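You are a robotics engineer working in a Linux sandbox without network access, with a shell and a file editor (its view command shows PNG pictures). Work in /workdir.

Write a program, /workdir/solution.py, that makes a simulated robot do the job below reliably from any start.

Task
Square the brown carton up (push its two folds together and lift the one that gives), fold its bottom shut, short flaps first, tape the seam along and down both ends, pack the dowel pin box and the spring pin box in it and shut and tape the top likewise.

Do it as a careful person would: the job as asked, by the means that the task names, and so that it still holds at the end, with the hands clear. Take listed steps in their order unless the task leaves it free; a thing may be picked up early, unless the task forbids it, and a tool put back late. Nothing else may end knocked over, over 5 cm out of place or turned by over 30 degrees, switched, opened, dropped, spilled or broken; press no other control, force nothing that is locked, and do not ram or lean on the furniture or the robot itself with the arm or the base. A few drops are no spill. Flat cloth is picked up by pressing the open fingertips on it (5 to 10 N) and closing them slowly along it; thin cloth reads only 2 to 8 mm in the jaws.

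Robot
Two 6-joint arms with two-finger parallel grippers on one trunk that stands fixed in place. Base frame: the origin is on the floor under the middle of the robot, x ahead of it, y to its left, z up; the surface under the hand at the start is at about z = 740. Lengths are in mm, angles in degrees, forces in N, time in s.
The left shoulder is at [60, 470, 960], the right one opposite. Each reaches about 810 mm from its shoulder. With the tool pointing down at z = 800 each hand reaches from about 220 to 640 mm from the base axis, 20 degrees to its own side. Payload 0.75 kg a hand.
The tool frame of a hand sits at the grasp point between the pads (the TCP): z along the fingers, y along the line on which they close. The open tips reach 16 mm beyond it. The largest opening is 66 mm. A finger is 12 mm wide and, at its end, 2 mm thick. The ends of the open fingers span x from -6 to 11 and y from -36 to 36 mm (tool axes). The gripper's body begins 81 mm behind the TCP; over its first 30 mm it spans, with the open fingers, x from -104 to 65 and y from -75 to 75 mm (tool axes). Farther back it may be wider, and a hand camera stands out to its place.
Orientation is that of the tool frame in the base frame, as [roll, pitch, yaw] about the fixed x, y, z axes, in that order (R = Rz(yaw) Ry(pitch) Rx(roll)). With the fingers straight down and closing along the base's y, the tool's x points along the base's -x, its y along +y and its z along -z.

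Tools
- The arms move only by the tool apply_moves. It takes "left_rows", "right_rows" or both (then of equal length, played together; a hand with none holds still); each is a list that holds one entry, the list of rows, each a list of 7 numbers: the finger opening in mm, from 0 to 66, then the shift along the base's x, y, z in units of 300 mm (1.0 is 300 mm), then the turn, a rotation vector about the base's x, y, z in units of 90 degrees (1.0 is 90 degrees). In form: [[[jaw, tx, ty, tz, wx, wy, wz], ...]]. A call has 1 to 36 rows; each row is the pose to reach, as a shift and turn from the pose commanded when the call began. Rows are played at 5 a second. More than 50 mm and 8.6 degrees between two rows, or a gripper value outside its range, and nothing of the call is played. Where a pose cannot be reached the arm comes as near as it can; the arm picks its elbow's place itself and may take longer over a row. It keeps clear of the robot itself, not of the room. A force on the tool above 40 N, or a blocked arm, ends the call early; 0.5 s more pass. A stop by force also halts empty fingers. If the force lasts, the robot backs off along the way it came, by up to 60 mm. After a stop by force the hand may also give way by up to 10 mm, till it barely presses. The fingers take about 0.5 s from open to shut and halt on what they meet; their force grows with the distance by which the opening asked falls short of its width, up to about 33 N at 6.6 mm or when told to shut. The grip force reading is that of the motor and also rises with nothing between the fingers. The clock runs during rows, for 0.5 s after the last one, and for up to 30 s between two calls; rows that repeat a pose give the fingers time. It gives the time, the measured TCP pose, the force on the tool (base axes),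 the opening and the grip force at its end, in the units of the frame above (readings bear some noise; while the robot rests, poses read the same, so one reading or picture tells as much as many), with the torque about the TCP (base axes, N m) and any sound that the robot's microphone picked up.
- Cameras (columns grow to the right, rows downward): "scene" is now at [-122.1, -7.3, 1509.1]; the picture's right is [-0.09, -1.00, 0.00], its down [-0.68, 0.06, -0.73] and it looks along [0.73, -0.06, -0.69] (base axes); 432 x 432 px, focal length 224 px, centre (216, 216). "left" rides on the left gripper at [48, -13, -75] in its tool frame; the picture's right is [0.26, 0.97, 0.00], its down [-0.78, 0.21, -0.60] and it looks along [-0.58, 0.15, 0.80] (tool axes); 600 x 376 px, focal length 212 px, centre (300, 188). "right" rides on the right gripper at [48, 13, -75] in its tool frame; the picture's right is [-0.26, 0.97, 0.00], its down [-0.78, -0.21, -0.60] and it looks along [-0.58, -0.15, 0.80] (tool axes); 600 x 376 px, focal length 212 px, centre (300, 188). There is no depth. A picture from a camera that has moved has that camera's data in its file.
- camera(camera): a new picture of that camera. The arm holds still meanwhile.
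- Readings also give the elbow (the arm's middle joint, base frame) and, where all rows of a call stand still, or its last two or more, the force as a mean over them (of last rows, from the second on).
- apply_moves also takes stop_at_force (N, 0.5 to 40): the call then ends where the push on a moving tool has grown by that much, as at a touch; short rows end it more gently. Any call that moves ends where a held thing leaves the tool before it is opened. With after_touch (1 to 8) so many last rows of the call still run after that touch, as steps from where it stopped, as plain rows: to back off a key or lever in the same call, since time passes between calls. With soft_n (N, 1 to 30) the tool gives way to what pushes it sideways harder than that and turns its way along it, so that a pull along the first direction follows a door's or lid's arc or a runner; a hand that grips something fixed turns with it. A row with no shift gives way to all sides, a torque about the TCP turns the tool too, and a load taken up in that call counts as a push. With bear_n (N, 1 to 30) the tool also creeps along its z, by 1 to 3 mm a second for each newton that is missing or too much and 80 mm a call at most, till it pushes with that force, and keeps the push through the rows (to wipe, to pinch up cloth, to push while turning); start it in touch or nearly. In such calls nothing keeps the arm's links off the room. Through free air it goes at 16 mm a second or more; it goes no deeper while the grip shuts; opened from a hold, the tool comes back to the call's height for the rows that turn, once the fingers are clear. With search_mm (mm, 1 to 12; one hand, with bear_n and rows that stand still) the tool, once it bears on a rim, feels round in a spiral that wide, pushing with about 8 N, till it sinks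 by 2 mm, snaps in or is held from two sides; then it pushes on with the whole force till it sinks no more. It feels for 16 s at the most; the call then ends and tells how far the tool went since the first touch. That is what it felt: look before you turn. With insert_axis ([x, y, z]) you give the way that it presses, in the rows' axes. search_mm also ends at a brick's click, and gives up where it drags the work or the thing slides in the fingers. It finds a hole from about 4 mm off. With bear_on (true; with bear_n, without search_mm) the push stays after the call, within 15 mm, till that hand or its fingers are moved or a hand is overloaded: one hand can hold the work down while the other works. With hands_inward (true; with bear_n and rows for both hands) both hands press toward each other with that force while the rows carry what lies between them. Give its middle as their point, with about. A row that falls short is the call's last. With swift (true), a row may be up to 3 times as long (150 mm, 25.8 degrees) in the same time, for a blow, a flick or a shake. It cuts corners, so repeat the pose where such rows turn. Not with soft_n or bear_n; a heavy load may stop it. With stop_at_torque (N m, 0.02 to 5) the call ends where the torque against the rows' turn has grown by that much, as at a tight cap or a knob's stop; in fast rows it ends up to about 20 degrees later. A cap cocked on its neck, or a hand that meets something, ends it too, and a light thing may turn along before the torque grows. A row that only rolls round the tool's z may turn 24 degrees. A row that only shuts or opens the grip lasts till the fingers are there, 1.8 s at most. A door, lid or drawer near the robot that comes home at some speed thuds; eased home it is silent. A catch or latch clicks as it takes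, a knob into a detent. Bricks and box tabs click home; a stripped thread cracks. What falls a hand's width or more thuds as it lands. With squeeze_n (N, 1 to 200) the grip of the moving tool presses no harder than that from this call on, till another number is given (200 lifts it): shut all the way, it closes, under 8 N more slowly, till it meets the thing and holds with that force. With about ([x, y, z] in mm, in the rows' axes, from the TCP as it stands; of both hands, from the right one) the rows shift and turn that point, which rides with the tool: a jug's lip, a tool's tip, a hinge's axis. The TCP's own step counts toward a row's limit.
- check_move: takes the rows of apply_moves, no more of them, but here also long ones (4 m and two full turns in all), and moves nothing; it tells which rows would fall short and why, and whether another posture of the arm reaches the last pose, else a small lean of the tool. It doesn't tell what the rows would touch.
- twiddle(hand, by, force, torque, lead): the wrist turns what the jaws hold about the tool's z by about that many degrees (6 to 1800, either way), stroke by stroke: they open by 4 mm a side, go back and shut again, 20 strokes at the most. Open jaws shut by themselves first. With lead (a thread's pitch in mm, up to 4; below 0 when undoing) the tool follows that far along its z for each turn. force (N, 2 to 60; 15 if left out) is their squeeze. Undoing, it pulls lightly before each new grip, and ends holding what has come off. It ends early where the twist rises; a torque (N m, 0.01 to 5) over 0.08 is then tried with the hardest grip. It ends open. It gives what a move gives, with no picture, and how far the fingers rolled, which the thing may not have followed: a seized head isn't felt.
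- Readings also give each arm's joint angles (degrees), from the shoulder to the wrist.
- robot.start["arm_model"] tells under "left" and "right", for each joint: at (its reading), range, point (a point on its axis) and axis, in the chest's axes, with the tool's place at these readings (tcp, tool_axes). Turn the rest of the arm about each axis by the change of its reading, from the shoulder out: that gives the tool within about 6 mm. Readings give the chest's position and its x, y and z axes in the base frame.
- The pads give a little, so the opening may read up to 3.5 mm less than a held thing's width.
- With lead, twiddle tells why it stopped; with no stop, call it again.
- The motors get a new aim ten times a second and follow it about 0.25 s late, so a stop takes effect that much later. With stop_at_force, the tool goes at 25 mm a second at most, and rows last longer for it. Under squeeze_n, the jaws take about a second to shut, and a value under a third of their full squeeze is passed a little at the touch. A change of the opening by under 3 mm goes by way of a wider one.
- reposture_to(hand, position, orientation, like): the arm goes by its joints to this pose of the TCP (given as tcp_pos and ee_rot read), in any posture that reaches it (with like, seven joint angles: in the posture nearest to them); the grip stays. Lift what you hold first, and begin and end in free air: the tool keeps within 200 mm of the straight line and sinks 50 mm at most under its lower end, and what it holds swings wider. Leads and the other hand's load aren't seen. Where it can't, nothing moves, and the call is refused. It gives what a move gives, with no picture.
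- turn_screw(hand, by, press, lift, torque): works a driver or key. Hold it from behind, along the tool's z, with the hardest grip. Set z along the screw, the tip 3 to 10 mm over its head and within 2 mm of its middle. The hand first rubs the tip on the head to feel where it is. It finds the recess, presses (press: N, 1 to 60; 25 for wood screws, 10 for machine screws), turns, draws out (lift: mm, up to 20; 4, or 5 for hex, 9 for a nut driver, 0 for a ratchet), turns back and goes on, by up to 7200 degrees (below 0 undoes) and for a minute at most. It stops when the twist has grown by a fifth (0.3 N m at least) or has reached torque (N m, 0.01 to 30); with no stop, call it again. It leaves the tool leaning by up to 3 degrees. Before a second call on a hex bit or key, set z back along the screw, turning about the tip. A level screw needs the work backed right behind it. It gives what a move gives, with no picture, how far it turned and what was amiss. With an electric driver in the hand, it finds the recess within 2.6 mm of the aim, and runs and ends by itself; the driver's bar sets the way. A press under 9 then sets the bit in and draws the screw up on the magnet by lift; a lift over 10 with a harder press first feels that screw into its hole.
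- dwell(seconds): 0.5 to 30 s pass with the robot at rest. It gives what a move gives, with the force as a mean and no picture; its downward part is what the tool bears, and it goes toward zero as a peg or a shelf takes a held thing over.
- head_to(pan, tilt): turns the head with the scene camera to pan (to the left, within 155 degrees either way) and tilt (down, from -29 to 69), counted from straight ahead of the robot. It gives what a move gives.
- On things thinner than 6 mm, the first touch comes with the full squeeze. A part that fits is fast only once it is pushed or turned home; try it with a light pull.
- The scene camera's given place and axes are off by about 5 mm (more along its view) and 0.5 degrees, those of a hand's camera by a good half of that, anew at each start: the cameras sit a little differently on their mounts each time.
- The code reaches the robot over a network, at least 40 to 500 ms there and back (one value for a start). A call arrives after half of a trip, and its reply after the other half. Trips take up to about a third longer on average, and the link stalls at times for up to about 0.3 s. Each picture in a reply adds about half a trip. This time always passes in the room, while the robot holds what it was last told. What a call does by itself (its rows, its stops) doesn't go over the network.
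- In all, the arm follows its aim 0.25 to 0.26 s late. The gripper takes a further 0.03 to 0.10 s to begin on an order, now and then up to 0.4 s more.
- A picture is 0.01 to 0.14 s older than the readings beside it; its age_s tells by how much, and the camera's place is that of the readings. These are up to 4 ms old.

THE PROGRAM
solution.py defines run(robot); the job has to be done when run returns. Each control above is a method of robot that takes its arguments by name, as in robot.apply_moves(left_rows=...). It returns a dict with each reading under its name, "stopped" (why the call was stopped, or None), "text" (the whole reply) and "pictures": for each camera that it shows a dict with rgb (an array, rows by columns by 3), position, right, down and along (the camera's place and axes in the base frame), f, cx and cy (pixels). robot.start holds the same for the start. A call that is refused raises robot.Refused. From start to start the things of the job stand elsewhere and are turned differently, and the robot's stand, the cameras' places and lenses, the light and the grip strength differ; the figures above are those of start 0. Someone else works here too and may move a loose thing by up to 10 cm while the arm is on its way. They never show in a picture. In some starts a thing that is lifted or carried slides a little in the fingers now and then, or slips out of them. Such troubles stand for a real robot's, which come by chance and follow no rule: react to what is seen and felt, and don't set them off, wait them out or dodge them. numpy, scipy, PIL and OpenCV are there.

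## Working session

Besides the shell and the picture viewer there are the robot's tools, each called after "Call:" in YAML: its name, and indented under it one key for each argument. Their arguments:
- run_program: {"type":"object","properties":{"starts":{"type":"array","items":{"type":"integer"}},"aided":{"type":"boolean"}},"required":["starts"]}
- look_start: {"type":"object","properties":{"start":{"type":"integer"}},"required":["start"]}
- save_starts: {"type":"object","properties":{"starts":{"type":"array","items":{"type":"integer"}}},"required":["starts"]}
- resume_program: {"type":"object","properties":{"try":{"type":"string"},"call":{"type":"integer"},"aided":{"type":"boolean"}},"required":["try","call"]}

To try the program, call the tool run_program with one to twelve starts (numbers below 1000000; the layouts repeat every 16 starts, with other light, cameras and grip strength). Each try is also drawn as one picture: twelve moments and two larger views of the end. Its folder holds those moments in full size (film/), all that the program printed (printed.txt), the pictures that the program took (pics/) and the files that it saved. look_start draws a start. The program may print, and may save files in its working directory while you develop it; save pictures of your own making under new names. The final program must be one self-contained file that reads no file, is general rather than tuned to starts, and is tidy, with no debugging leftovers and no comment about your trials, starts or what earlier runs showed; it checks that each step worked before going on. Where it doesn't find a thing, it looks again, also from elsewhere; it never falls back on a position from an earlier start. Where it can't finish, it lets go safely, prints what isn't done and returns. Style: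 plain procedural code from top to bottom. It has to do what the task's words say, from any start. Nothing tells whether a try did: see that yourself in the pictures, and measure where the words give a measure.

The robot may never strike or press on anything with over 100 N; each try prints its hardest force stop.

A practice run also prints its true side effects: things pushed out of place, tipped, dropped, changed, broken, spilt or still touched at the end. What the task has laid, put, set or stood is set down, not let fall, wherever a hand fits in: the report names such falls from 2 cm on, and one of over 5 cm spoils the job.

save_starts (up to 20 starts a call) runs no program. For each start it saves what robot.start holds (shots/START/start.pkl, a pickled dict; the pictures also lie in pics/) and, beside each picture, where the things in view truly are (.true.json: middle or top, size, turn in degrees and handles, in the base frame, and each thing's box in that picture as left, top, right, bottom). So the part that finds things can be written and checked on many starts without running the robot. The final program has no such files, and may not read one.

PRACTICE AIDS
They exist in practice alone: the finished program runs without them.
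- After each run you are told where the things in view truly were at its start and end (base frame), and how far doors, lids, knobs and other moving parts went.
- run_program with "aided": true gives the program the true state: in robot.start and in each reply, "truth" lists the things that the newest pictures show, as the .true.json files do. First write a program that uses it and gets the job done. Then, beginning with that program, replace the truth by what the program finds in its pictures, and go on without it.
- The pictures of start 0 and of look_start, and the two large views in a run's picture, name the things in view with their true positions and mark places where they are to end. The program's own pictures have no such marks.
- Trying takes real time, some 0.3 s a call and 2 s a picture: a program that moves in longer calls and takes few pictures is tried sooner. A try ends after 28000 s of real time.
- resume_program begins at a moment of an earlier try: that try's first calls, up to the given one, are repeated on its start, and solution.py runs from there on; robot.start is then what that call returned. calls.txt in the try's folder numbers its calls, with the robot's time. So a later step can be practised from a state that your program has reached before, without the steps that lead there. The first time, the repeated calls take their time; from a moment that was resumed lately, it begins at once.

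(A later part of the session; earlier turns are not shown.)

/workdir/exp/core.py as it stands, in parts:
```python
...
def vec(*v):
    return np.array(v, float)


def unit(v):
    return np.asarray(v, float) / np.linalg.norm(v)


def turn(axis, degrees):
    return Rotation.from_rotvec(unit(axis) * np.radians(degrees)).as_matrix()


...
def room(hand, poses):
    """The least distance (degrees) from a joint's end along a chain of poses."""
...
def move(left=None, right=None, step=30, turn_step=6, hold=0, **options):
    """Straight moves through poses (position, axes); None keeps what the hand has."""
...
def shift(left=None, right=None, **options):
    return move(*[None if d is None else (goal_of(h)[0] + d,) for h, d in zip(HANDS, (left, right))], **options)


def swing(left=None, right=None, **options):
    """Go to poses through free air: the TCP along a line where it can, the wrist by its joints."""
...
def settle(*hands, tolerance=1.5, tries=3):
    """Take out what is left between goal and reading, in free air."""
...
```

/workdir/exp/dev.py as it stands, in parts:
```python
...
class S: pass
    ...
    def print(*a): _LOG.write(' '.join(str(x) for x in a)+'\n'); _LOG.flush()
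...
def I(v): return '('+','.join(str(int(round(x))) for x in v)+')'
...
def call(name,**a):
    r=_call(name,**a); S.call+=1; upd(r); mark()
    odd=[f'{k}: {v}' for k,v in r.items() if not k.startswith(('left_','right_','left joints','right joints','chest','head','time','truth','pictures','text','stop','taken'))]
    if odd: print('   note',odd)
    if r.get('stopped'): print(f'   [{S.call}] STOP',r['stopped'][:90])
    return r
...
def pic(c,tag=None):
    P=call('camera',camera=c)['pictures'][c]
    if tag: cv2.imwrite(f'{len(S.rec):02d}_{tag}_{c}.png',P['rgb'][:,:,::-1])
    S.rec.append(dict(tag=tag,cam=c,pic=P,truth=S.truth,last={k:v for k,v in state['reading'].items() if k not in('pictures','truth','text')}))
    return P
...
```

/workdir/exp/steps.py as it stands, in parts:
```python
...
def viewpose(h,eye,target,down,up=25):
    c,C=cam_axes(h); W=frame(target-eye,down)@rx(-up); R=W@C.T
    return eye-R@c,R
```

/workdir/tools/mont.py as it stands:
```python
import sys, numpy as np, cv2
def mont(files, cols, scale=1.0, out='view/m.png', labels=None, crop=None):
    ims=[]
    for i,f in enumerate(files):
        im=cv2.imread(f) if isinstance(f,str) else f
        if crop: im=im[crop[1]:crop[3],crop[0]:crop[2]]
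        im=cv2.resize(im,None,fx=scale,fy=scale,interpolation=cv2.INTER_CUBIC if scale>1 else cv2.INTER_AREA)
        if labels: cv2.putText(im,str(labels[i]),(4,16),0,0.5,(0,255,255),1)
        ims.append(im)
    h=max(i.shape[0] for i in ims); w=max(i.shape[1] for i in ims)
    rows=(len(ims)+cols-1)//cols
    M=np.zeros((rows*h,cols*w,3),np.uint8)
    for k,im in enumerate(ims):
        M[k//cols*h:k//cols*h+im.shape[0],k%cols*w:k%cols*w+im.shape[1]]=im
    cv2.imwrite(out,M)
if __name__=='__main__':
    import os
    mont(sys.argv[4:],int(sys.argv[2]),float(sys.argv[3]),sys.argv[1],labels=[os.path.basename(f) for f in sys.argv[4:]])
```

```bash
cd /workdir; cat exp/core.py; cat exp/dev.py; cat exp/steps.py
```

```text
import numpy as np
import cv2
from scipy.optimize import least_squares
from scipy.spatial.transform import Rotation

X, Y, Z = np.eye(3)
HANDS = ("left", "right")
SIDE = {"left": 1, "right": -1}
LIMITS = np.array([[-172, 172], [-102, 68], [18, 175], [-172, 172], [-103, 124], [-172, 172]], float)
TOOL = np.array([[0, 0, 1], [0, 1, 0], [-1, 0, 0]], float)
SAG = np.array([0, 2.85, 1.05, 4.5, 1.3, 0])
FRICTION = np.array([0.15, 0.25, 0.36, 0.2, 0.27, 0.26])
FRICTION_LOAD = np.array([0, 1.6, 0.47, 0.6, 0, 0])

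state = {}
arms = {h: {} for h in HANDS}


class Trouble(Exception):
    """A step could not be done."""


def vec(*v):
    return np.array(v, float)


def unit(v):
    return np.asarray(v, float) / np.linalg.norm(v)


def turn(axis, degrees):
    return Rotation.from_rotvec(unit(axis) * np.radians(degrees)).as_matrix()


def rotvec(R):
    return Rotation.from_matrix(R).as_rotvec()


def matrix(w):
    return Rotation.from_rotvec(w).as_matrix()


def angle(R):
    return np.degrees(np.linalg.norm(rotvec(R)))


def sin(d):
    return np.sin(np.radians(d))


def cos(d):
    return np.cos(np.radians(d))


def heading(d):
    return vec(cos(d), sin(d), 0)


def bearing(v):
    return np.degrees(np.arctan2(v[1], v[0]))


def wrap(d, period=360):
    return (d + period / 2) % period - period / 2


def frame(z, y):
    z = unit(z)
    y = unit(y - z * (y @ z))
    return np.column_stack([np.cross(y, z), y, z])


def rx(d):
    return np.array([[1, 0, 0], [0, cos(d), -sin(d)], [0, sin(d), cos(d)]])


def ry(d):
    return np.array([[cos(d), 0, sin(d)], [0, 1, 0], [-sin(d), 0, cos(d)]])


def rz(d):
    return np.array([[cos(d), -sin(d), 0], [sin(d), cos(d), 0], [0, 0, 1]])


# ---------------------------------------------------------------- arms

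def links(hand, q):
    """TCP, tool axes, and each joint's axis and a point on it."""
    s = SIDE[hand]
    shoulder = vec(60, 470 * s, 960)
    upper = rz(-s * q[0]) @ ry(q[1])
    elbow = shoulder + upper @ [60, 0, 300]
    fore = upper @ ry(q[2] - 90)
    wrist = elbow + 300 * fore[:, 0]
    rolled = fore @ rx(-s * q[3])
    end = rolled @ ry(q[4]) @ rx(-s * q[5])
    axes = np.array([-s * Z, upper[:, 1], upper[:, 1], -s * fore[:, 0], rolled[:, 1], -s * end[:, 0]])
    return wrist + 200 * end[:, 0], end @ TOOL, axes, np.array([shoulder, shoulder, elbow, wrist, wrist, wrist])


def solve(hand, p, R, near=None):
    """Joint angles for a pose, in the posture nearest to near; None if it is too far away."""
    s = SIDE[hand]
    w = p - 200 * R[:, 2] - [60, 470 * s, 960]
    d, a = np.linalg.norm(w), np.hypot(60, 300)
    c1, c2 = (a * a + d * d - 9e4) / (2 * a * d), (a * a + 9e4 - d * d) / (600 * a)
    if max(abs(c1), abs(c2)) > 1:
        return None
    offset = np.degrees(np.arctan2(60, 300))
    q1 = np.degrees(np.arctan2(np.hypot(w[0], w[1]), w[2]) - np.arccos(c1)) - offset
    q2 = 180 - np.degrees(np.arccos(c2)) + offset
    M = (rz(bearing(w)) @ ry(q1 + q2 - 90)).T @ R @ TOOL.T
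    q = vec(-s * bearing(w), q1, q2, -s * np.degrees(np.arctan2(M[1, 0], -M[2, 0])),
            np.degrees(np.arccos(np.clip(M[0, 0], -1, 1))), -s * np.degrees(np.arctan2(M[0, 1], M[0, 2])))
    if near is None:
        return q
    both = [near + wrap(c - near) for c in (q, q * [1, 1, 1, 1, -1, 1] + [0, 0, 0, 180, 0, 180])]
    return min(both, key=lambda c: np.abs(c - near).sum())


def slack(q):
    return -99 if q is None else np.minimum(q - LIMITS[:, 0], LIMITS[:, 1] - q).min()


def room(hand, poses):
    """The least distance (degrees) from a joint's end along a chain of poses."""
    q, least = None, 99
    for pose in poses:
        q = solve(hand, pose[0], pose[1], q)
        least = min(least, slack(q))
        if q is None:
            break
        least = min(least, abs(q[4]) - 5)
    return least


def call(name, **args):
    reply = getattr(state["robot"], name)(**args)
    if "left_tcp_pos" in reply:
        state["reading"] = reply
    return reply


def reading(hand, name):
    return np.array(state["reading"][hand + "_" + name], float)


def pose_of(hand):
    return reading(hand, "tcp_pos"), Rotation.from_euler("xyz", reading(hand, "ee_rot"), degrees=True).as_matrix()


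def joints(hand):
    return solve(hand, *pose_of(hand), reading(hand, "joint angles")[[0, 1, 3, 4, 5, 6]])


def goal_of(hand):
    return links(hand, arms[hand]["q"])[:2]


def adopt(hand):
    """Take the measured pose as both goal and command, as the robot does after a stop."""
    arms[hand].update(q=joints(hand), sent=pose_of(hand), way=np.zeros(6), bias=np.zeros(6))


def command(hand):
    """The pose to ask for so that the soft joints come to rest at the goal."""
    arm = arms[hand]
    p, R, axes, points = links(hand, arm["q"])
    lever = np.einsum("ij,ij->i", np.cross(p - 100 * R[:, 2] - points, -Z), axes) / 1000
    q = arm["q"] + arm["bias"] - SAG * lever + (FRICTION + FRICTION_LOAD * np.abs(lever)) * arm["way"]
    return links(hand, np.clip(q, LIMITS[:, 0] - 2, LIMITS[:, 1] + 1))[:2]


def between(a, b, t):
    return a[0] + (b[0] - a[0]) * t, matrix(rotvec(b[1] @ a[1].T) * t) @ a[1]


def steps(a, b, step, turn_step):
    return max(1, int(np.ceil(max(np.linalg.norm(b[0] - a[0]) / step, angle(b[1] @ a[1].T) / turn_step) - 1e-6)))


def play(plan, hold=0, **options):
    """Play equally long lists of joint goals; False if the robot stopped early."""
    rows = {h: [arms[h]["sent"]] for h in plan}
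    for k in range(len(next(iter(plan.values())))):
        aims = {}
        for h in plan:
            arm = arms[h]
            arm["way"] = np.clip(arm["way"] + (plan[h][k] - arm["q"]) / 0.15, -1, 1)
            arm["q"] = plan[h][k]
            aims[h] = command(h)
        n = max(steps(rows[h][-1], aims[h], 49, 8.4) for h in plan)
        for h in plan:
            last = rows[h][-1]
            rows[h] += [between(last, aims[h], (i + 1) / n) for i in range(n)]
    rows = {h: r[1:] + r[-1:] * hold for h, r in rows.items()}
    for first in range(0, len(next(iter(rows.values()))), 36):
        args = {}
        for h, r in rows.items():
            p0, R0 = arms[h]["sent"]
            part = r[first:first + 36]
            args[h + "_rows"] = [[[float(arms[h]["jaw"]), *((p - p0) / 300).tolist(),
                                   *(rotvec(R @ R0.T) / (np.pi / 2)).tolist()] for p, R in part]]
            arms[h]["sent"] = part[-1]
        reply = call("apply_moves", **args, **options)
        if reply["stopped"] or "out of reach" in reply["text"]:
            for h in plan:
                adopt(h)
            state["stop"] = reply["stopped"] or "out of reach"
            return False
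    return True


def move(left=None, right=None, step=30, turn_step=6, hold=0, **options):
    """Straight moves through poses (position, axes); None keeps what the hand has."""
    routes = {h: r if isinstance(r, list) else [r] for h, r in zip(HANDS, (left, right)) if r is not None}
    plan = {h: [arms[h]["q"]] for h in routes}
    now = {h: goal_of(h) for h in routes}
    for k in range(max(map(len, routes.values()))):
        then = {}
        for h, r in routes.items():
            pose = (*r[min(k, len(r) - 1)], None, None)
            then[h] = tuple(now[h][i] if pose[i] is None else pose[i] for i in range(2))
        n = max(steps(now[h], then[h], step, turn_step) for h in routes)
        for h in routes:
            for i in range(n):
                q = solve(h, *between(now[h], then[h], (i + 1) / n), plan[h][-1])
                if slack(q) < 0:
                    raise Trouble(f"the {h} hand cannot reach {then[h][0].round()}")
                plan[h].append(q)
        now = then
    return play({h: p[1:] for h, p in plan.items()}, hold, **options)


def shift(left=None, right=None, **options):
    return move(*[None if d is None else (goal_of(h)[0] + d,) for h, d in zip(HANDS, (left, right))], **options)


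def swing(left=None, right=None, **options):
    """Go to poses through free air: the TCP along a line where it can, the wrist by its joints."""
    ends = {h: (pose[0], solve(h, *pose)) for h, pose in zip(HANDS, (left, right)) if pose is not None}
    for h, (p, q) in ends.items():
        if slack(q) < 0:
            raise Trouble(f"the {h} hand cannot reach {p.round()}")
    n = 1 + int(max(max(np.abs(q - arms[h]["q"]).max() / 7, np.linalg.norm(p - goal_of(h)[0]) / 35)
                    for h, (p, q) in ends.items()))
    plan = {}
    for h, (p, q) in ends.items():
        p0, q0 = goal_of(h)[0], arms[h]["q"]
        plan[h] = []
        for t in np.arange(1, n + 1) / n:
            mixed = q0 + (q - q0) * t
            for _ in range(3):
                tcp, _, axes, points = links(h, mixed)
                J = np.radians(np.cross(axes[:3], tcp - points[:3]).T)
                mixed[:3] += np.linalg.solve(J.T @ J + 0.3 * np.eye(3), J.T @ (p0 + (p - p0) * t - tcp))
                mixed = np.clip(mixed, LIMITS[:, 0], LIMITS[:, 1])
            plan[h].append(mixed)
    return play(plan, **options)


def settle(*hands, tolerance=1.5, tries=3):
    """Take out what is left between goal and reading, in free air."""
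    for _ in range(tries):
        off = [h for h in hands if np.linalg.norm(goal_of(h)[0] - pose_of(h)[0]) > tolerance]
        if not off:
            return
        for h in off:
            arm = arms[h]
            error = arm["q"] - joints(h)
            arm["bias"] = arm["bias"] + 0.8 * error
            arm["way"] = np.clip(arm["way"] + error / 0.25, -1, 1)
        play({h: [arms[h]["q"]] for h in off})


def jaws(left=None, right=None, wait=3, **options):
    hands = [h for h, j in zip(HANDS, (left, right)) if j is not None]
    for h, j in zip(HANDS, (left, right)):
        if j is not None:
            arms[h]["jaw"] = j
    return play({h: [arms[h]["q"]] for h in hands}, wait, **options)

import pickle, os, copy
np.set_printoptions(precision=1, suppress=True, linewidth=200)
class S: pass
_LOG=open('log.txt','w') if __name__!='offline' else None
if _LOG:
    def print(*a): _LOG.write(' '.join(str(x) for x in a)+'\n'); _LOG.flush()
V={}
def I(v): return '('+','.join(str(int(round(x))) for x in v)+')'
def upd(r):
    if 'truth' in r: S.truth={t['name'].replace('brown carton ',''):t for t in r['truth']}
def mark(): S.hist[S.call]=copy.deepcopy((arms,V))
_call=call; _play=play
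def call(name,**a):
    r=_call(name,**a); S.call+=1; upd(r); mark()
    odd=[f'{k}: {v}' for k,v in r.items() if not k.startswith(('left_','right_','left joints','right joints','chest','head','time','truth','pictures','text','stop','taken'))]
    if odd: print('   note',odd)
    if r.get('stopped'): print(f'   [{S.call}] STOP',r['stopped'][:90])
    return r
def play(*a,**k):
    ok=_play(*a,**k); mark(); return ok
def pic(c,tag=None):
    P=call('camera',camera=c)['pictures'][c]
    if tag: cv2.imwrite(f'{len(S.rec):02d}_{tag}_{c}.png',P['rgb'][:,:,::-1])
    S.rec.append(dict(tag=tag,cam=c,pic=P,truth=S.truth,last={k:v for k,v in state['reading'].items() if k not in('pictures','truth','text')}))
    return P
def st(tag='',hands=HANDS):
    s=f"[{S.call}] {tag}:"
    for h in hands:
        p,R=pose_of(h); o=float(reading(h,'opening'))
        s+=f" {h[0].upper()} {I(p)} d{I(p-goal_of(h)[0])} F{I(reading(h,'force'))}"+(f" o{o}" if abs(o-arms[h]['jaw'])>1 else '')
    print(s)
def cart():
    T=S.truth; th=[T[n]['now'] if n!='back wall' else 180-T[n]['now'] for n in('left wall','right wall','back wall') if n in T]
    th=np.mean(th) if th else 90; d=vec(-cos(th),sin(th),0); n=vec(sin(th),cos(th),0)
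    L0,R0=vec(100,0,0),vec(-100,0,0)
    W={'front':vec(0,-1.75,0),'right':R0+70*d-1.75*n,'left':L0+70*d+1.75*n,'back':140*d+vec(0,1.75,0)}
    P={'right':R0,'back':R0+140*d,'left':L0+140*d}; M=[];O=[]
    for w,c in W.items():
        k='brown carton' if w=='front' else w+' wall'
        if k in T:
            M.append(c);O.append(T[k]['centre'])
            if w in P: M.append(P[w]);O.append(T[k]['pivot'])
        for e,s in(('top',1),('bottom',-1)):
            k=f'{w} {e} flap'
            if k in T: M.append(c+Z*s*(50.5 if w in('front','back') else 46.5));O.append(T[k]['pivot'])
    M=np.array(M);O=np.array(O,float)
    R=Rotation.align_vectors(O-O.mean(0),M-M.mean(0))[0].as_matrix()
    return O.mean(0)+R@(70*d-M.mean(0)),R,th
def cs(tag=''):
    try: p,R,th=cart()
    except Exception: print('     no carton'); return
    fl=' '.join(''.join(w[0] for w in n.split()[:2])+f"={t['now']:.0f}" for n,t in sorted(S.truth.items()) if 'flap' in n and abs(t['now'])>1.5)
    print(f'     {tag} C{I(p)} a{I(100*R[:,0])} c{I(100*R[:,2])} th{th:.0f} {fl}')
def tr(*names):
    print('      ',' '.join(f"{n[-7:]}:"+I(t.get('centre',t.get('top')))+''.join(f" {k}{t[k]:.0f}" for k in('yaw','tilt') if k in t) for n,t in S.truth.items() if n in names))
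def run(robot):
    S.hist={}; S.call=0; S.rec=[]; S.truth={}
    state['robot']=robot; state['reading']=robot.start; upd(robot.start)
    if RESUME:
        S.call=RESUME[1]; f=f'/workdir/{RESUME[0]}/state.pkl'
        if os.path.exists(f): S.hist=pickle.load(open(f,'rb'))
    saved=S.hist.get(S.call)
    if 'left_tcp_pos' not in robot.start: call('dwell',seconds=0.5)
    if saved and len(saved)==2:
        for h in HANDS: arms[h].update(saved[0][h])
        V.update(saved[1])
    else:
        for h in HANDS:
            adopt(h); arms[h]['jaw']=float(np.clip(reading(h,'opening'),0,66))
    try: main()
    except Exception:
        import traceback; print(traceback.format_exc()[-700:])
    finally:
        mark(); pickle.dump(S.rec,open('rec.pkl','wb')); pickle.dump(S.hist,open('state.pkl','wb'))
def resync(h,p,R):
    call('reposture_to',hand=h,position=p.tolist(),orientation=Rotation.from_matrix(R).as_euler('xyz',degrees=True).tolist())
    adopt(h); arms[h]['sent']=(p,R)
def either(h,make):
    c=[make(s) for s in(1,-1)]; m=[room(h,x) for x in c]; print('   room',h,I(m)); return c[int(np.argmax(m))]
DOWN=frame(-Z,Y)
def clamp_pose(h,p,R,dc,sq,sgn,off=(0,0,0),tilt=30):
    a=R[:,0]*np.sign(R[1,0]); out=SIDE[h]*a; d=R@dc; n=np.cross(a,d); lam=tilt*n[2]
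    z=-out*cos(lam)-n*sin(lam)
    return p+R@vec(*off)+out*(103.5-sq)-16*z,frame(z,sgn*d)
def clamp_plan(path,dc,sq,off=(0,0,0)):
    out={}
    for h in HANDS:
        opts=[]
        for sgn in(1,-1):
            P=[clamp_pose(h,p,R,dc,sq,sgn,off) for p,R in path]; opts.append((room(h,P),sgn,P))
        m,sgn,P=max(opts,key=lambda o:o[0]); print(h,'room',[round(o[0]) for o in opts],I(solve(h,*P[0])),I(solve(h,*P[-1]))); out[h]=(sgn,P)
    return out
def cam_axes(h):
    s=SIDE[h]; C=np.array([[0.26*s,0.97,0],[-0.78,0.21*s,-0.60],[-0.58,0.15*s,0.80]]).T
    U,_,W=np.linalg.svd(C); return vec(48,-13*s,-75),U@W
def viewpose(h,eye,target,down,up=25):
    c,C=cam_axes(h); W=frame(target-eye,down)@rx(-up); R=W@C.T
    return eye-R@c,R
```

```bash
cd /workdir; for f in e4 e6 e10 e11 e12; do echo "=== $f"; cat exp/$f.py; done; cat tools/b.sh tools/p.sh; tail -30 runs/029_start0/log.txt; tail -3 runs/029_start0/calls.txt
```

```text
=== e4
def gunR(t,al):
    a=np.radians(al); gx=-(np.cos(a)*t+np.sin(a)*Z); gy=-np.sin(a)*t+np.cos(a)*Z
    return np.column_stack([gx,gy,np.cross(gx,gy)])
def run(robot):
    init(robot)
    upd(robot.head_to(pan=20,tilt=55)); S.n+=1
    g=S.truth['red tape gun']; G=Rz(g['yaw']-2); H=np.array(g['handles'][0],float)
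    be=np.radians(30); Tg=frame([np.sin(be),0,-np.cos(be)],Y); pg=A(42,0,-7)
    R=G@Tg; p=H+G@pg
    pr,RR=look2('right',[400,-60,900],[400,200,790],[0,0,1],15); print(ik('right',pr,RR))
    move((p-70*R[:,2],R,55),([380,-150,950],)); settle(p-30*R[:,2],n=1); settle(p); st('at',['left'])
    move((None,None,0),hold=4); st('grip',['left']); print(S.last['left_grip_force']); tr('red tape gun')
    move((p+120*Z,),step=12); st('lift',['left']); tr('red tape gun')
    roller=A(233,-26,0)-pg
    def pose(c,t,al):
        Gm=gunR(t,al); return c-Gm@roller,Gm@Tg
    t=Rz(20)@X; c=A(320,-30,753)
    RR=frame([0,0.35,-1],X); pr=A(400,-150,762)
    if RR[1,0]>0: RR=frame([0,0.35,-1],-X)
    print(ik('right',pr,RR))
    move(pose(c+100*Z+100*Y,t,70),(pr+80*Z,RR),step=20,astep=5)
    move(pose(c+60*Z,t,70),(pr,RR),step=15); st('turned'); tr('red tape gun')
    for z in (25,15,5,0,-5):
        move(pose(c+z*Z,t,70),step=8); st(f'z{z}',['left']); tr('red tape gun')
    pic('right','down')
    for d in (30,80,130):
        move(pose(c+d*t-5*Z,t,70),step=8); st(f'd{d}',['left']); tr('red tape gun'); pic('right','pull')
    pic('scene','pull')
    move(pose(c+d*t+40*Z,t,70),step=8); st(f'up',['left']); tr('red tape gun'); pic('right','up')
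    dump()
=== e6
def main():
    p,R,th=cart(); cs()
    p1=vec(350,-40,861.5); R1=np.column_stack([Y,X,-Z])
    path=[(p,R),(p+40*Z,R)]+[(between((p,R),(p1,R1),t)[0]+Z*(40+30*sin(180*t)),between((p,R),(p1,R1),t)[1]) for t in np.linspace(0.1,1,10)]+[(p1+10*Z,R1),(p1,R1)]
    dc=unit([0,1,1])
    P=clamp_plan(path,dc,8)
    o={h:clamp_pose(h,p,R,dc,-25,P[h][0]) for h in HANDS}
    swing(*[(o[h][0]+140*Z,o[h][1]) for h in HANDS]); jaws(66,66); move(*[o[h] for h in HANDS]); st('beside'); settle(*HANDS); st('beside'); cs()
    move(*[P[h][1][0] for h in HANDS],step=6); st('squeeze'); cs()
    for k in (slice(1,2),slice(2,7),slice(7,12),slice(12,13),slice(13,14)):
        move(*[P[h][1][k] for h in HANDS],step=12,turn_step=4); st('turn'); cs()
    pic('scene','turned')
    move(*[clamp_pose(h,p1,R1,dc,-30,P[h][0]) for h in HANDS],step=8); st('free'); cs()
    pic('scene','free')
=== e10
def main():
    p,R,th=cart(); cs()
    a=R[:,0]; hinge=p+46.5*Z; b=np.cross(a,Z)
    def P(h,r,phi,lean,w=66):
        out=SIDE[h]*a; d=-Z*cos(lean)-out*sin(lean); tip=hinge+out*(101.7-r*sin(phi))+Z*r*cos(phi)+8*b
        M=frame(d,a)
        return tip-16*d+SIDE[h]*M[:,1]*w/2,M
    W=[(62,-22,32),(58,-8,32),(52,5,32),(47,20,30),(42,45,25),(38,70,20),(36,90,15),(36,115,12),(38,130,10)]
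    for h in HANDS: print(room(h,[P(h,*w) for w in W]))
    shift(*[SIDE[h]*a*40+40*Z for h in HANDS]); jaws(66,66)
    swing(*[(P(h,*W[0])[0]+30*Z,P(h,*W[0])[1]) for h in HANDS])
    move(*[P(h,*W[0]) for h in HANDS]); settle(*HANDS)
    move(*[[P(h,*w) for w in W[1:7]] for h in HANDS],step=5); st(); cs()
    move(*[[P(h,*w) for w in W[7:]] for h in HANDS],step=5); st(); cs()
    for w,phi in ((45,132),(32,136),(24,146),(18,155),(14,162)):
        for h in HANDS: arms[h]['jaw']=w
        move(*[P(h,27/abs(cos(phi)),phi,8,w) for h in HANDS],step=5,hold=2); st(str(w)); cs(); print(reading('left','grip_force'))
    pic('left','in'); pic('scene','in')
    for h in HANDS: arms[h]['jaw']=66
    move(*[P(h,38,130,10) for h in HANDS],step=8)
    move(*[[P(h,30,90,10),P(h,90,10,20)] for h in HANDS],step=12); cs()
    pic('scene','out')
=== e11
def main():
    p,R,th=cart(); a=R[:,0]; b=np.cross(a,Z); hinge=p+50.5*Z
    def Q(h,r,phi,lean):
        out=-SIDE[h]*b; d=unit(-Z-out*np.tan(np.radians(lean))-SIDE[h]*a*0.7); tip=hinge+out*(71.7-r*sin(phi))+Z*r*cos(phi)
        return tip-16*d,frame(d,np.cross(d,-out))
    W=[(62,-20,25),(58,-8,25),(54,5,25),(51,20,25),(49,32,24),(47,45,22),(45,70,20),(44,90,20),(44,100,20)]
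    shift(*[SIDE[h]*a*60+30*Z for h in HANDS])
    swing(*[(Q(h,*W[0])[0]+50*Z,Q(h,*W[0])[1]) for h in HANDS]); move(*[Q(h,*W[0]) for h in HANDS]); settle(*HANDS)
    for w in W[1:]:
        move(*[Q(h,*w) for h in HANDS],step=5); st(str(w)); cs()
        if np.linalg.norm(pose_of('left')[0]-goal_of('left')[0])>32: return
    pic('scene','shut')
    call('dwell',seconds=2); cs()
    move(*[[Q(h,50,60,20),Q(h,110,10,20)] for h in HANDS],step=12); cs()
    pic('scene','free')
=== e12
def main():
    for h in HANDS: resync(h,vec(330,SIDE[h]*300,1080),DOWN)
    tg=vec(350,-100,1060)
    best=max((viewpose('left',vec(350,130,1060),tg,rz(0)@turn(Y,d)@Z,22) for d in range(0,360,30)),key=lambda P:room('left',[P]))
    swing(best,None); settle('left')
    for jaw in (0,66):
        for yaw in (0,90):
            arms['right']['jaw']=jaw
            swing(None,(vec(350,-100,1010),rz(yaw)@DOWN)); settle('right'); pic('left',f'h{jaw}_{yaw}')
#!/bin/bash
# build: b.sh eN [try call]
cd /workdir
if [ -n "$2" ]; then R="('$2',$3)"; else R=None; fi
(cat exp/core.py; echo "RESUME=$R"; cat exp/dev.py exp/steps.py exp/$1.py) > solution.py
python -m py_compile solution.py
#!/bin/bash
d=$(ls -d /workdir/runs/*/ | tail -${2:-1} | head -1); echo $d
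cut -c1-${1:-400} $d/log.txt | sed -E 's/ [a-z]{2}f=-?0//g; s/brown carton//; s/\.0([],])/\1/g; s/  +/ /g; s/\[ /[/g' | tr -d "'" | grep -v "stops so far"
      C(356,-37,861) a(10,99,0) c(0,0,-100) th96 
37.915987132548246
41.62881194905823
[78] : L (374,62,923) d(0,-1,8) F(-7,9,3) R (351,-135,923) d(-2,5,8) F(-6,-4,3)
      C(356,-34,861) a(10,99,0) c(0,0,-100) th91 lb=77 rb=86
[79] : L (374,64,901) d(-1,-5,8) F(-5,5,2) R (351,-141,901) d(-2,5,8) F(-6,-3,4)
      C(356,-34,861) a(10,100,0) c(0,0,-100) th91 lb=109 rb=128
[80] 45: L (374,58,900) d(1,0,6) F(-9,13,1) R (353,-132,899) d(-1,2,6) F(-9,-7,1)
      C(357,-34,861) a(8,100,0) c(0,0,-100) th91 lb=118 rb=136
0.6
[81] 32: L (373,56,899) d(0,1,4) F(-5,6,2) o33.1 R (353,-130,899) d(-1,2,5) F(-9,-8,1)
      C(356,-38,861) a(8,100,0) c(0,0,-100) th90 lb=126 rb=136
2.5
   [82] STOP stopped in row 3 (right hand): the held thing left the tool; the commanded pose is now the
[82] 24: L (372,58,899) d(0,0,0) F(-6,6,0) o27.2 R (352,-132,898) d(0,0,0) F(2,3,3) o27.9
      C(354,-40,861) a(8,100,0) c(0,0,-100) th89 lb=134 rb=142
1.5
   [83] STOP stopped in row 2 (right hand): the held thing left the tool; the commanded pose is now the
[83] 18: L (376,62,899) d(0,0,0) F(-3,3,2) o21.6 R (354,-136,899) d(0,0,0) F(1,2,3) o20.7
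      C(357,-41,861) a(9,100,0) c(0,0,-100) th90 lb=146 rb=150
1.5
   [84] STOP stopped in row 2 (left hand): the held thing left the tool; the commanded pose is now the 
[84] 14: L (377,62,898) d(0,0,0) F(3,-4,3) o17.6 R (355,-138,899) d(0,0,0) F(2,2,0)
      C(358,-41,862) a(9,100,0) c(0,0,-100) th90 lb=152 rb=159
0.7
      C(357,-44,861) a(9,100,0) c(0,0,-100) th90 lb=84 rb=89
87 128.6 s apply_moves
88 131.5 s apply_moves
89 131.6 s camera
```

View /workdir/start0/pics/000_scene.png

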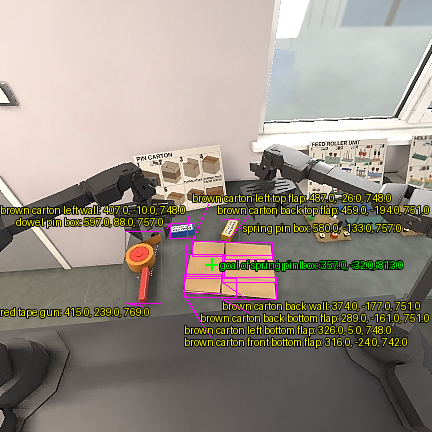

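```bash
cd /workdir; python - <<'E'
import json
for t in json.load(open('shots/0/pics/000_scene.true.json')) if __import__('os').path.exists('shots/0/pics/000_scene.true.json') else []:
    print(t)
E
ls shots/0 shots/0/pics; sed -i 's/    shift(\*\[SIDE\[h\]\*a\*60+30\*Z for h in HANDS\])/    shift(*[SIDE[h]*a*60+30*Z for h in HANDS]); jaws(0,0)/' exp/e11.py; tools/b.sh e11 runs/029_start0 89
```

```text
time_s
things
shots/0:
pics
start.pkl

shots/0/pics:
000_left.json
000_left.png
000_left.true.json
000_right.json
000_right.png
000_right.true.json
000_scene.json
000_scene.png
000_scene.true.json
```

Call:
resume_program:
  try: "runs/029_start0"
  call: 89
  aided: true

```text
start 0: the program ran to its end; ended at 163 s after 20 calls; force stops 0; side effects: none; picture: runs/030_start0/film.png
truly, at the start (base frame, mm): dowel pin box middle [597.0, 88.0, 757.0], turned 96.0 degrees; brown carton inside top [357.0, -32.0, 813.0], turned -101.0 degrees; spring pin box middle [580.0, -133.0, 757.0], turned 153.0 degrees; brown carton back wall middle [374.0, -177.0, 751.0], turned to 178.0 degrees (shut 90.0, open 0.0); brown carton back top flap middle [459.0, -194.0, 751.0], turned to 0.0 degrees (shut 90.0, open 0.0); brown carton back bottom flap middle [289.0, -161.0, 751.0], turned to 0.0 degrees (shut 90.0, open 0.0); red tape gun middle [415.0, 239.0, 769.0], turned 2.0 degrees; brown carton left bottom flap middle [326.0, 5.0, 748.0], turned to 0.0 degrees (shut 90.0, open 0.0); brown carton left wall middle [407.0, -10.0, 748.0], turned to 2.0 degrees (shut 90.0, open 0.0); brown carton front bottom flap middle [316.0, -24.0, 742.0], turned to 0.0 degrees (shut 90.0, open 0.0); brown carton front top flap middle [486.0, -56.0, 742.0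], turned to 0.0 degrees (shut 90.0, open 0.0); brown carton left top flap middle [487.0, -26.0, 748.0], turned to 0.0 degrees (shut 90.0, open 0.0)
truly, at the end (base frame, mm): brown carton middle [285.0, -31.0, 861.0], turned -95.0 degrees; dowel pin box middle [597.0, 88.0, 757.0], turned 96.0 degrees; brown carton inside top [357.0, -37.0, 906.0], turned -95.0 degrees; spring pin box middle [586.0, -135.0, 757.0], turned 154.0 degrees; brown carton back bottom flap middle [401.0, -43.0, 935.0], turned to 50.2 degrees (shut 90.0, open 0.0); brown carton front bottom flap middle [312.0, -33.0, 936.0], turned to 48.7 degrees (shut 90.0, open 0.0); brown carton right bottom flap middle [351.0, -104.0, 909.0], turned to 88.8 degrees (shut 90.0, open 0.0); brown carton left bottom flap middle [362.0, 28.0, 910.0], turned to 87.5 degrees (shut 90.0, open 0.0); brown carton back wall middle [428.0, -46.0, 861.0], turned to 91.2 degrees (shut 90.0, open 0.0); brown carton right wall middle [348.0, -140.0, 861.0], turned to 88.8 degrees (shut 90.0, open 0.0); brown carton left wall middle [365.0, 63.0, 861.0], turned to 88.8 degrees (shut 90.0, open 0.0); brown carton back top flap middle [428.0, -46.0, 775.0], turned to 0.5 degrees (shut 90.0, open 0.0); brown carton front top flap middle [286.0, -31.0, 775.0], turned to 0.8 degrees (shut 90.0, open 0.0); brown carton right top flap middle [348.0, -140.0, 779.0], turned to 0.2 degrees (shut 90.0, open 0.0); brown carton left top flap middle [365.0, 63.0, 779.0], turned to 0.0 degrees (shut 90.0, open 0.0); red tape gun middle [416.0, 241.0, 769.0], turned 3.0 degrees
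truly, parts that move: brown carton back wall turns from 90 (shut) to 0 (open) degrees: 178 at the start, 84.4 to 178 on the way, 91.2 at the end; brown carton back top flap turns from 90 (shut) to 0 (open) degrees: 0 at the start, 0 to 1.8 on the way, 0.5 at the end; brown carton back bottom flap turns from 90 (shut) to 0 (open) degrees: 0 at the start, 0 to 90.3 on the way, 50.2 at the end; brown carton left bottom flap turns from 90 (shut) to 0 (open) degrees: 0 at the start, 0 to 153.6 on the way, 87.5 at the end; brown carton left wall turns from 90 (shut) to 0 (open) degrees: 2 at the start, 2 to 95.6 on the way, 88.8 at the end; brown carton front bottom flap turns from 90 (shut) to 0 (open) degrees: 0 at the start, 0 to 89.1 on the way, 48.7 at the end; brown carton front top flap turns from 90 (shut) to 0 (open) degrees: 0 at the start, -0.3 to 1.5 on the way, 0.8 at the end; brown carton left top flap turns from 90 (shut) to 0 (open) degrees: 0 at the start, 0 to 0 on the way, 0 at the end
```

```bash
cd /workdir; tools/p.sh; python - <<'E'
import json
for t in json.load(open('shots/0/pics/000_scene.true.json'))['things']:
    if 'gun' in t['name'] or 'inside' in t['name'] or 'box' in t['name']: print(t)
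E
ls runs/030_start0; python tools/mont.py view/a.png 2 1.6 runs/030_start0/0*_scene.png
```

```text
/workdir/runs/030_start0/
[98] (58, -8, 25): L (273,-30,982) d(0,-2,1) F(-6,11,-1) R (445,-59,984) d(4,0,2) F(9,6,-1)
 C(356,-43,861) a(8,100,0) c(0,0,-100) th90 lb=84 rb=89
[99] (54, 5, 25): L (281,-33,979) d(-4,-4,1) F(-8,11,0) R (437,-61,980) d(8,-3,3) F(22,11,3)
 C(356,-44,861) a(8,100,0) c(0,0,-100) th89 bb=8 fb=8 lb=84 rb=89
[100] (51, 20, 25): L (288,-35,975) d(-10,-5,3) F(-10,11,0) R (429,-63,978) d(13,-6,6) F(23,9,4)
 C(356,-44,861) a(8,100,0) c(0,0,-100) th89 bb=17 fb=17 lb=84 rb=89
[101] (49, 32, 24): L (297,-36,970) d(-9,-6,4) F(-11,10,2) R (420,-61,974) d(12,-4,8) F(21,8,4)
 C(356,-44,861) a(8,100,0) c(0,0,-100) th89 bb=29 fb=27 lb=85 rb=89
[102] (47, 45, 22): L (306,-36,963) d(-8,-5,5) F(-12,10,1) R (409,-60,968) d(9,-4,10) F(20,11,4)
 C(356,-43,861) a(8,100,0) c(0,0,-100) th90 bb=42 fb=39 lb=86 rb=89
[103] (45, 70, 20): L (321,-36,947) d(-3,-4,7) F(-9,7,4) R (398,-57,953) d(8,-2,13) F(14,6,6)
 C(357,-42,861) a(8,100,0) c(0,0,-100) th90 bb=64 fb=61 lb=88 rb=89
[104] (44, 90, 20): L (326,-33,934) d(0,-1,10) F(1,-7,10) R (393,-56,937) d(5,-1,12) F(3,0,10)
 C(357,-40,861) a(8,100,0) c(0,0,-100) th89 bb=84 fb=76 lb=89 rb=89
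[105] (44, 100, 20): L (328,-32,925) d(3,-1,8) F(1,-3,9) R (393,-54,932) d(4,1,15) F(3,-2,14)
 C(357,-39,861) a(8,100,0) c(0,0,-100) th89 bb=90 fb=87 lb=90 rb=90
 C(357,-38,861) a(8,100,0) c(0,0,-100) th89 bb=90 fb=89 lb=90 rb=90
 C(356,-38,861) a(8,100,0) c(0,0,-100) th89 bb=50 fb=49 lb=88 rb=89
{'name': 'dowel pin box', 'centre': [597.0, 88.0, 757.0], 'size': [110.0, 45.0, 34.0], 'yaw': 96.0, 'tilt': 0, 'foot_top_z': [740.0, 774.0], 'box': [170, 223, 195, 238]}
{'name': 'brown carton inside', 'top': [357.0, -32.0, 813.0], 'size': [188.0, 128.0], 'yaw': -101.0}
{'name': 'spring pin box', 'centre': [580.0, -133.0, 757.0], 'size': [110.0, 45.0, 34.0], 'yaw': 153.0, 'tilt': 0, 'foot_top_z': [740.0, 774.0], 'box': [221, 219, 239, 242]}
{'name': 'red tape gun', 'centre': [415.0, 239.0, 769.0], 'size': [307.0, 125.0, 58.0], 'yaw': 2.0, 'tilt': 0, 'foot_top_z': [740.0, 798.0], 'handles': [[322.0, 219.0, 769.0]], 'box': [125, 231, 161, 303]}
00_shut_scene.png
01_free_scene.png
calls.txt
film
film.png
log.txt
pics
printed.txt
rec.pkl
solution.py
state.pkl
```

View /workdir/view/a.png

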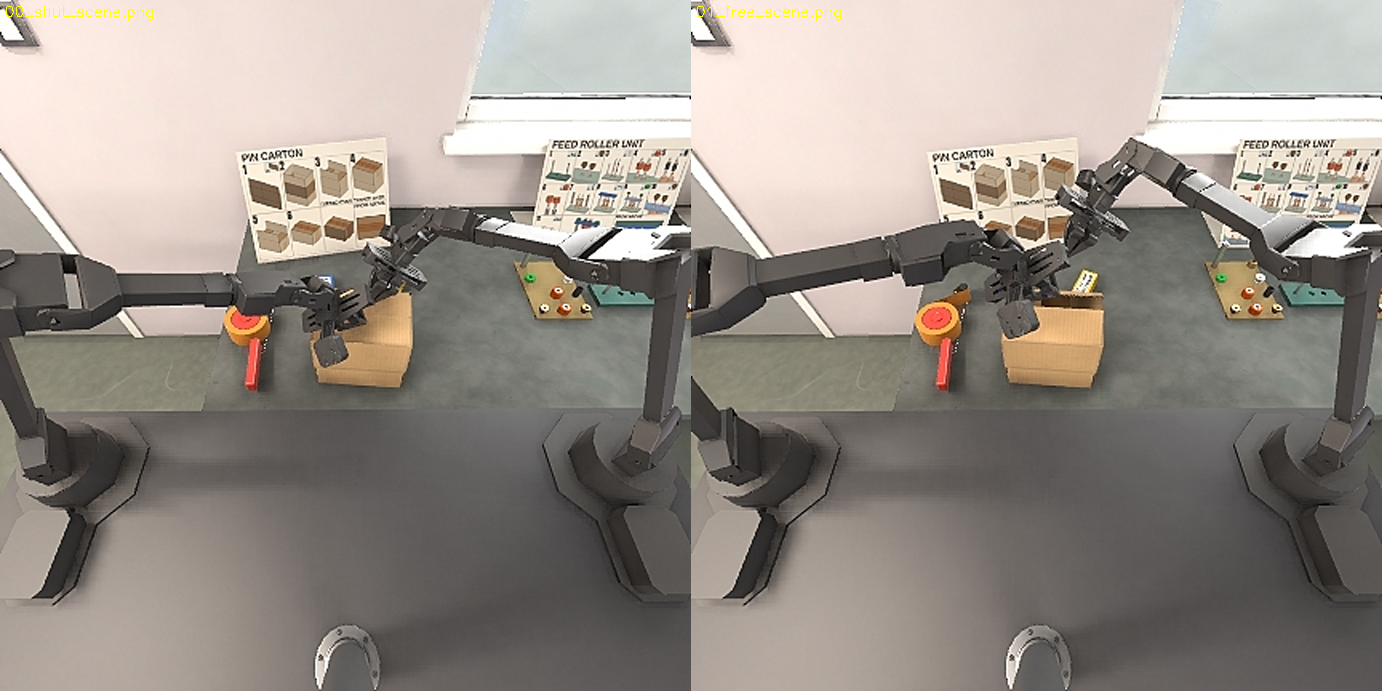

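```bash
cd /workdir; tail -1 runs/030_start0/calls.txt; for d in runs/00[2-9]* runs/01[0-4]*; do echo $d $(ls $d | grep png | tr '\n' ' '); done | cut -c1-260
```

```text
109 163.2 s camera
runs/002_start1
runs/003_start0 film.png
runs/004_start0 film.png
runs/005_start4 00_a_left.png 01_a_right.png 02_a_scene.png 03_p_scene.png 04_p_scene.png 05_p_scene.png 06_p_scene.png 07_b_right.png 08_p_scene.png 09_p_scene.png 10_p_scene.png 11_p_scene.png 12_p_scene.png 13_p_scene.png 14_p_scene.png 15_p_scene.png 16_p_
runs/006_start0 00_a_left.png 01_a_right.png 02_a_scene.png 03_b_left.png 04_b_right.png 05_b_scene.png film.png
runs/007_start11 film.png
runs/007_start4 film.png
runs/007_start5 film.png
runs/008_start0 00_a_left.png 01_a_right.png 02_a_scene.png 03_b_left.png 04_b_right.png 05_b_scene.png film.png
runs/009_start0 00_a_left.png 01_a_right.png 02_a_left.png 03_a_right.png 04_a_left.png 05_a_right.png 06_a_left.png 07_a_right.png 08_b_left.png 09_b_right.png 10_b_scene.png film.png
runs/010_start0 01_a_left.png 02_a_right.png 03_b_left.png 04_b_right.png 05_b_scene.png film.png
runs/011_start0 00_b_left.png 01_b_right.png 02_b_scene.png 03_c_scene.png film.png
runs/012_start0 00_at_left.png 01_lift_left.png 02_turn_left.png 03_turn_right.png 04_turn_scene.png 05_down_right.png 06_pull_right.png 07_pull_right.png 08_pull_right.png 09_pull_left.png 10_pull_scene.png film.png
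runs/013_start0 00_down_right.png 01_pull_right.png 02_pull_right.png 03_pull_right.png 04_pull_scene.png 05_up_right.png film.png
runs/014_start0 00_a_scene.png 01_c_scene.png film.png
```

```bash
cd /workdir; python tools/mont.py view/a.png 2 1.4 runs/012_start0/03_turn_right.png runs/012_start0/05_down_right.png runs/013_start0/00_down_right.png runs/013_start0/03_pull_right.png; ls view; ls runs/007_start4/pics | head -40
```

```text
a.png
b.png
m.png
scenes.png
truth.txt
000_left.json
000_left.png
000_right.json
000_right.png
000_scene.json
000_scene.png
004_left.json
004_left.png
010_left.json
010_left.png
015_left.json
015_left.png
020_left.json
020_left.png
026_left.json
026_left.png
031_left.json
031_left.png
036_left.json
036_left.png
040_left.json
040_left.png
045_left.json
045_left.png
052_right.json
052_right.png
058_right.json
058_right.png
062_right.json
062_right.png
067_right.json
067_right.png
073_right.json
073_right.png
078_right.json
078_right.png
082_right.json
082_right.png
088_right.json
088_right.png
```

View /workdir/view/a.png

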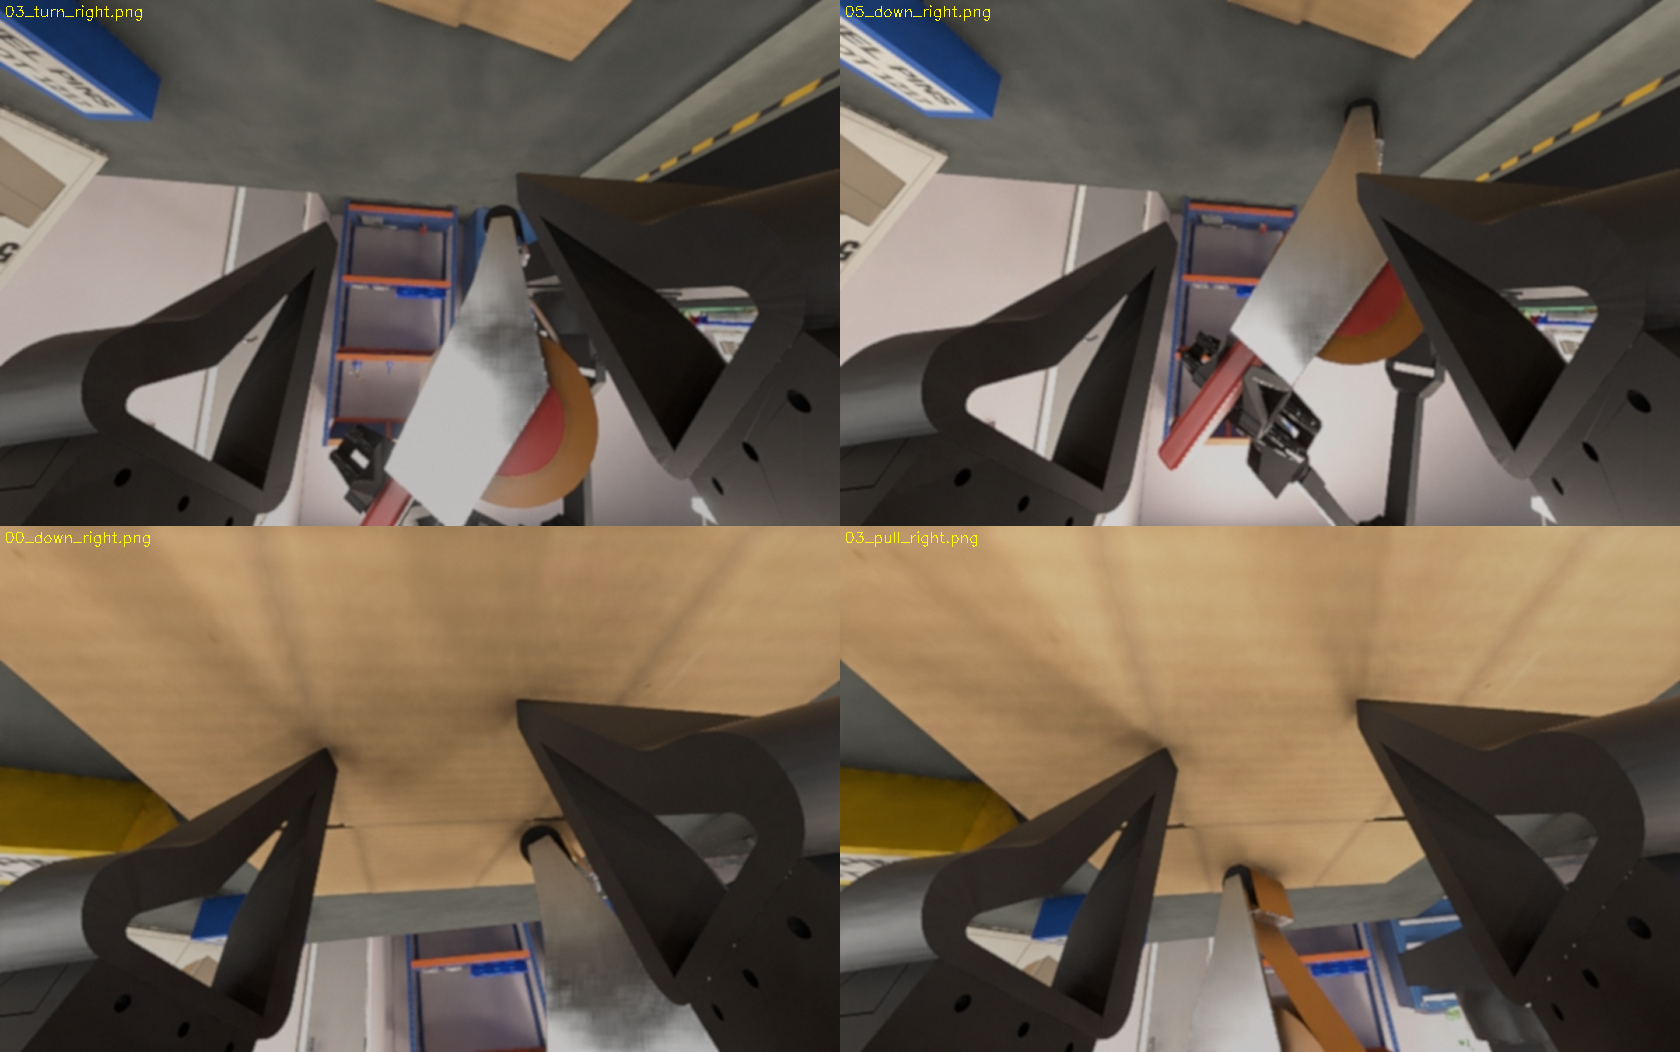

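```bash
cd /workdir; cat > exp/e13.py <<'E'
def best_view(h,eye,tg,up=22):
    d=unit(tg-eye); e=unit(np.cross(d,[0.3,0.2,1]))
    return max((viewpose(h,eye,tg,turn(d,k)@e,up) for k in range(0,360,15)),key=lambda P:min(room(h,[P]),25)+0.3*min(P[0][2]-820,40))
def main():
    shift(vec(0,100,60),vec(0,-100,60))
    call('head_to',pan=20,tilt=50)
    g=S.truth['red tape gun']; H=np.array(g['handles'][0],float); print(g)
    for i,(eye,tg) in enumerate([((190,-10,170),(190,0,0)),((200,20,130),(210,-10,0)),((150,100,100),(215,-10,0)),((100,10,250),(100,10,0))]):
        P=best_view('left',H+eye,H+tg); print(I(P[0]),room('left',[P]))
        swing((P[0]+40*Z,P[1])); move(P); settle('left'); pic('left',f'g{i}')
        shift(40*Z)
E
tools/b.sh e13 runs/030_start0 109
```

```text
(no output)
```

Call:
resume_program:
  try: "runs/030_start0"
  call: 109
  aided: true

```text
start 0: the program ran to its end; ended at 202 s after 26 calls; force stops 0; side effects: none; picture: runs/031_start0/film.png
truly, at the start (base frame, mm): dowel pin box middle [597.0, 88.0, 757.0], turned 96.0 degrees; brown carton inside top [357.0, -32.0, 813.0], turned -101.0 degrees; spring pin box middle [580.0, -133.0, 757.0], turned 153.0 degrees; brown carton back wall middle [374.0, -177.0, 751.0], turned to 178.0 degrees (shut 90.0, open 0.0); brown carton back top flap middle [459.0, -194.0, 751.0], turned to 0.0 degrees (shut 90.0, open 0.0); brown carton back bottom flap middle [289.0, -161.0, 751.0], turned to 0.0 degrees (shut 90.0, open 0.0); red tape gun middle [415.0, 239.0, 769.0], turned 2.0 degrees; brown carton left bottom flap middle [326.0, 5.0, 748.0], turned to 0.0 degrees (shut 90.0, open 0.0); brown carton left wall middle [407.0, -10.0, 748.0], turned to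 2.0 degrees (shut 90.0, open 0.0); brown carton front bottom flap middle [316.0, -24.0, 742.0], turned to 0.0 degrees (shut 90.0, open 0.0); brown carton front top flap middle [486.0, -56.0, 742.0], turned to 0.0 degrees (shut 90.0, open 0.0); brown carton left top flap middle [487.0, -26.0, 748.0], turned to 0.0 degrees (shut 90.0, open 0.0)
truly, at the end (base frame, mm): brown carton middle [285.0, -30.0, 861.0], turned -95.0 degrees; dowel pin box middle [597.0, 88.0, 757.0], turned 96.0 degrees; brown carton inside top [357.0, -37.0, 906.0], turned -95.0 degrees; spring pin box middle [586.0, -135.0, 757.0], turned 154.0 degrees; brown carton left wall middle [366.0, 63.0, 861.0], turned to 88.7 degrees (shut 90.0, open 0.0); brown carton back bottom flap middle [401.0, -44.0, 935.0], turned to 50.2 degrees (shut 90.0, open 0.0); brown carton left bottom flap middle [362.0, 28.0, 910.0], turned to 87.6 degrees (shut 90.0, open 0.0); brown carton right bottom flap middle [351.0, -104.0, 909.0], turned to 88.8 degrees (shut 90.0, open 0.0); red tape gun middle [416.0, 241.0, 769.0], turned 3.0 degrees; brown carton front bottom flap middle [312.0, -33.0, 936.0], turned to 48.2 degrees (shut 90.0, open 0.0); brown carton right wall middle [348.0, -140.0, 861.0], turned to 88.7 degrees (shut 90.0, open 0.0); brown carton left top flap middle [366.0, 63.0, 779.0], turned to 0.0 degrees (shut 90.0, open 0.0); brown carton back wall middle [428.0, -46.0, 861.0], turned to 91.3 degrees (shut 90.0, open 0.0); brown carton right top flap middle [347.0, -139.0, 779.0], turned to 0.2 degrees (shut 90.0, open 0.0); brown carton front top flap middle [286.0, -30.0, 775.0], turned to 0.8 degrees (shut 90.0, open 0.0); carton leaflet middle [843.0, 77.0, 873.0], turned -79.0 degrees
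truly, parts that move: brown carton back wall turns from 90 (shut) to 0 (open) degrees: 178 at the start, 90.3 to 178 on the way, 91.3 at the end; brown carton back top flap turns from 90 (shut) to 0 (open) degrees: 0 at the start, 0 to 0.7 on the way, 0.7 at the end; brown carton back bottom flap turns from 90 (shut) to 0 (open) degrees: 0 at the start, 0 to 90.3 on the way, 50.2 at the end; brown carton left bottom flap turns from 90 (shut) to 0 (open) degrees: 0 at the start, 0 to 90 on the way, 87.6 at the end; brown carton left wall turns from 90 (shut) to 0 (open) degrees: 2 at the start, 2 to 89.7 on the way, 88.7 at the end; brown carton front bottom flap turns from 90 (shut) to 0 (open) degrees: 0 at the start, 0 to 88.3 on the way, 48.2 at the end; brown carton front top flap turns from 90 (shut) to 0 (open) degrees: 0 at the start, 0 to 1.3 on the way, 0.8 at the end; brown carton left top flap turns from 90 (shut) to 0 (open) degrees: 0 at the start, 0 to 0 on the way, 0 at the end
```

```bash
cd /workdir; tools/p.sh; python tools/mont.py view/a.png 2 1.5 runs/031_start0/0*_left.png
```

```text
/workdir/runs/031_start0/
{name: red tape gun, centre: [416, 241, 769], size: [307, 125, 58], yaw: 3, tilt: 0, foot_top_z: [740, 798], handles: [[323, 219, 769]]}
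(515,243,856) 33.06718435743514
(520,193,822) 27.314033844263584
(521,249,839) 28.903585922214994
(439,205,934) 29.8808407138052
```

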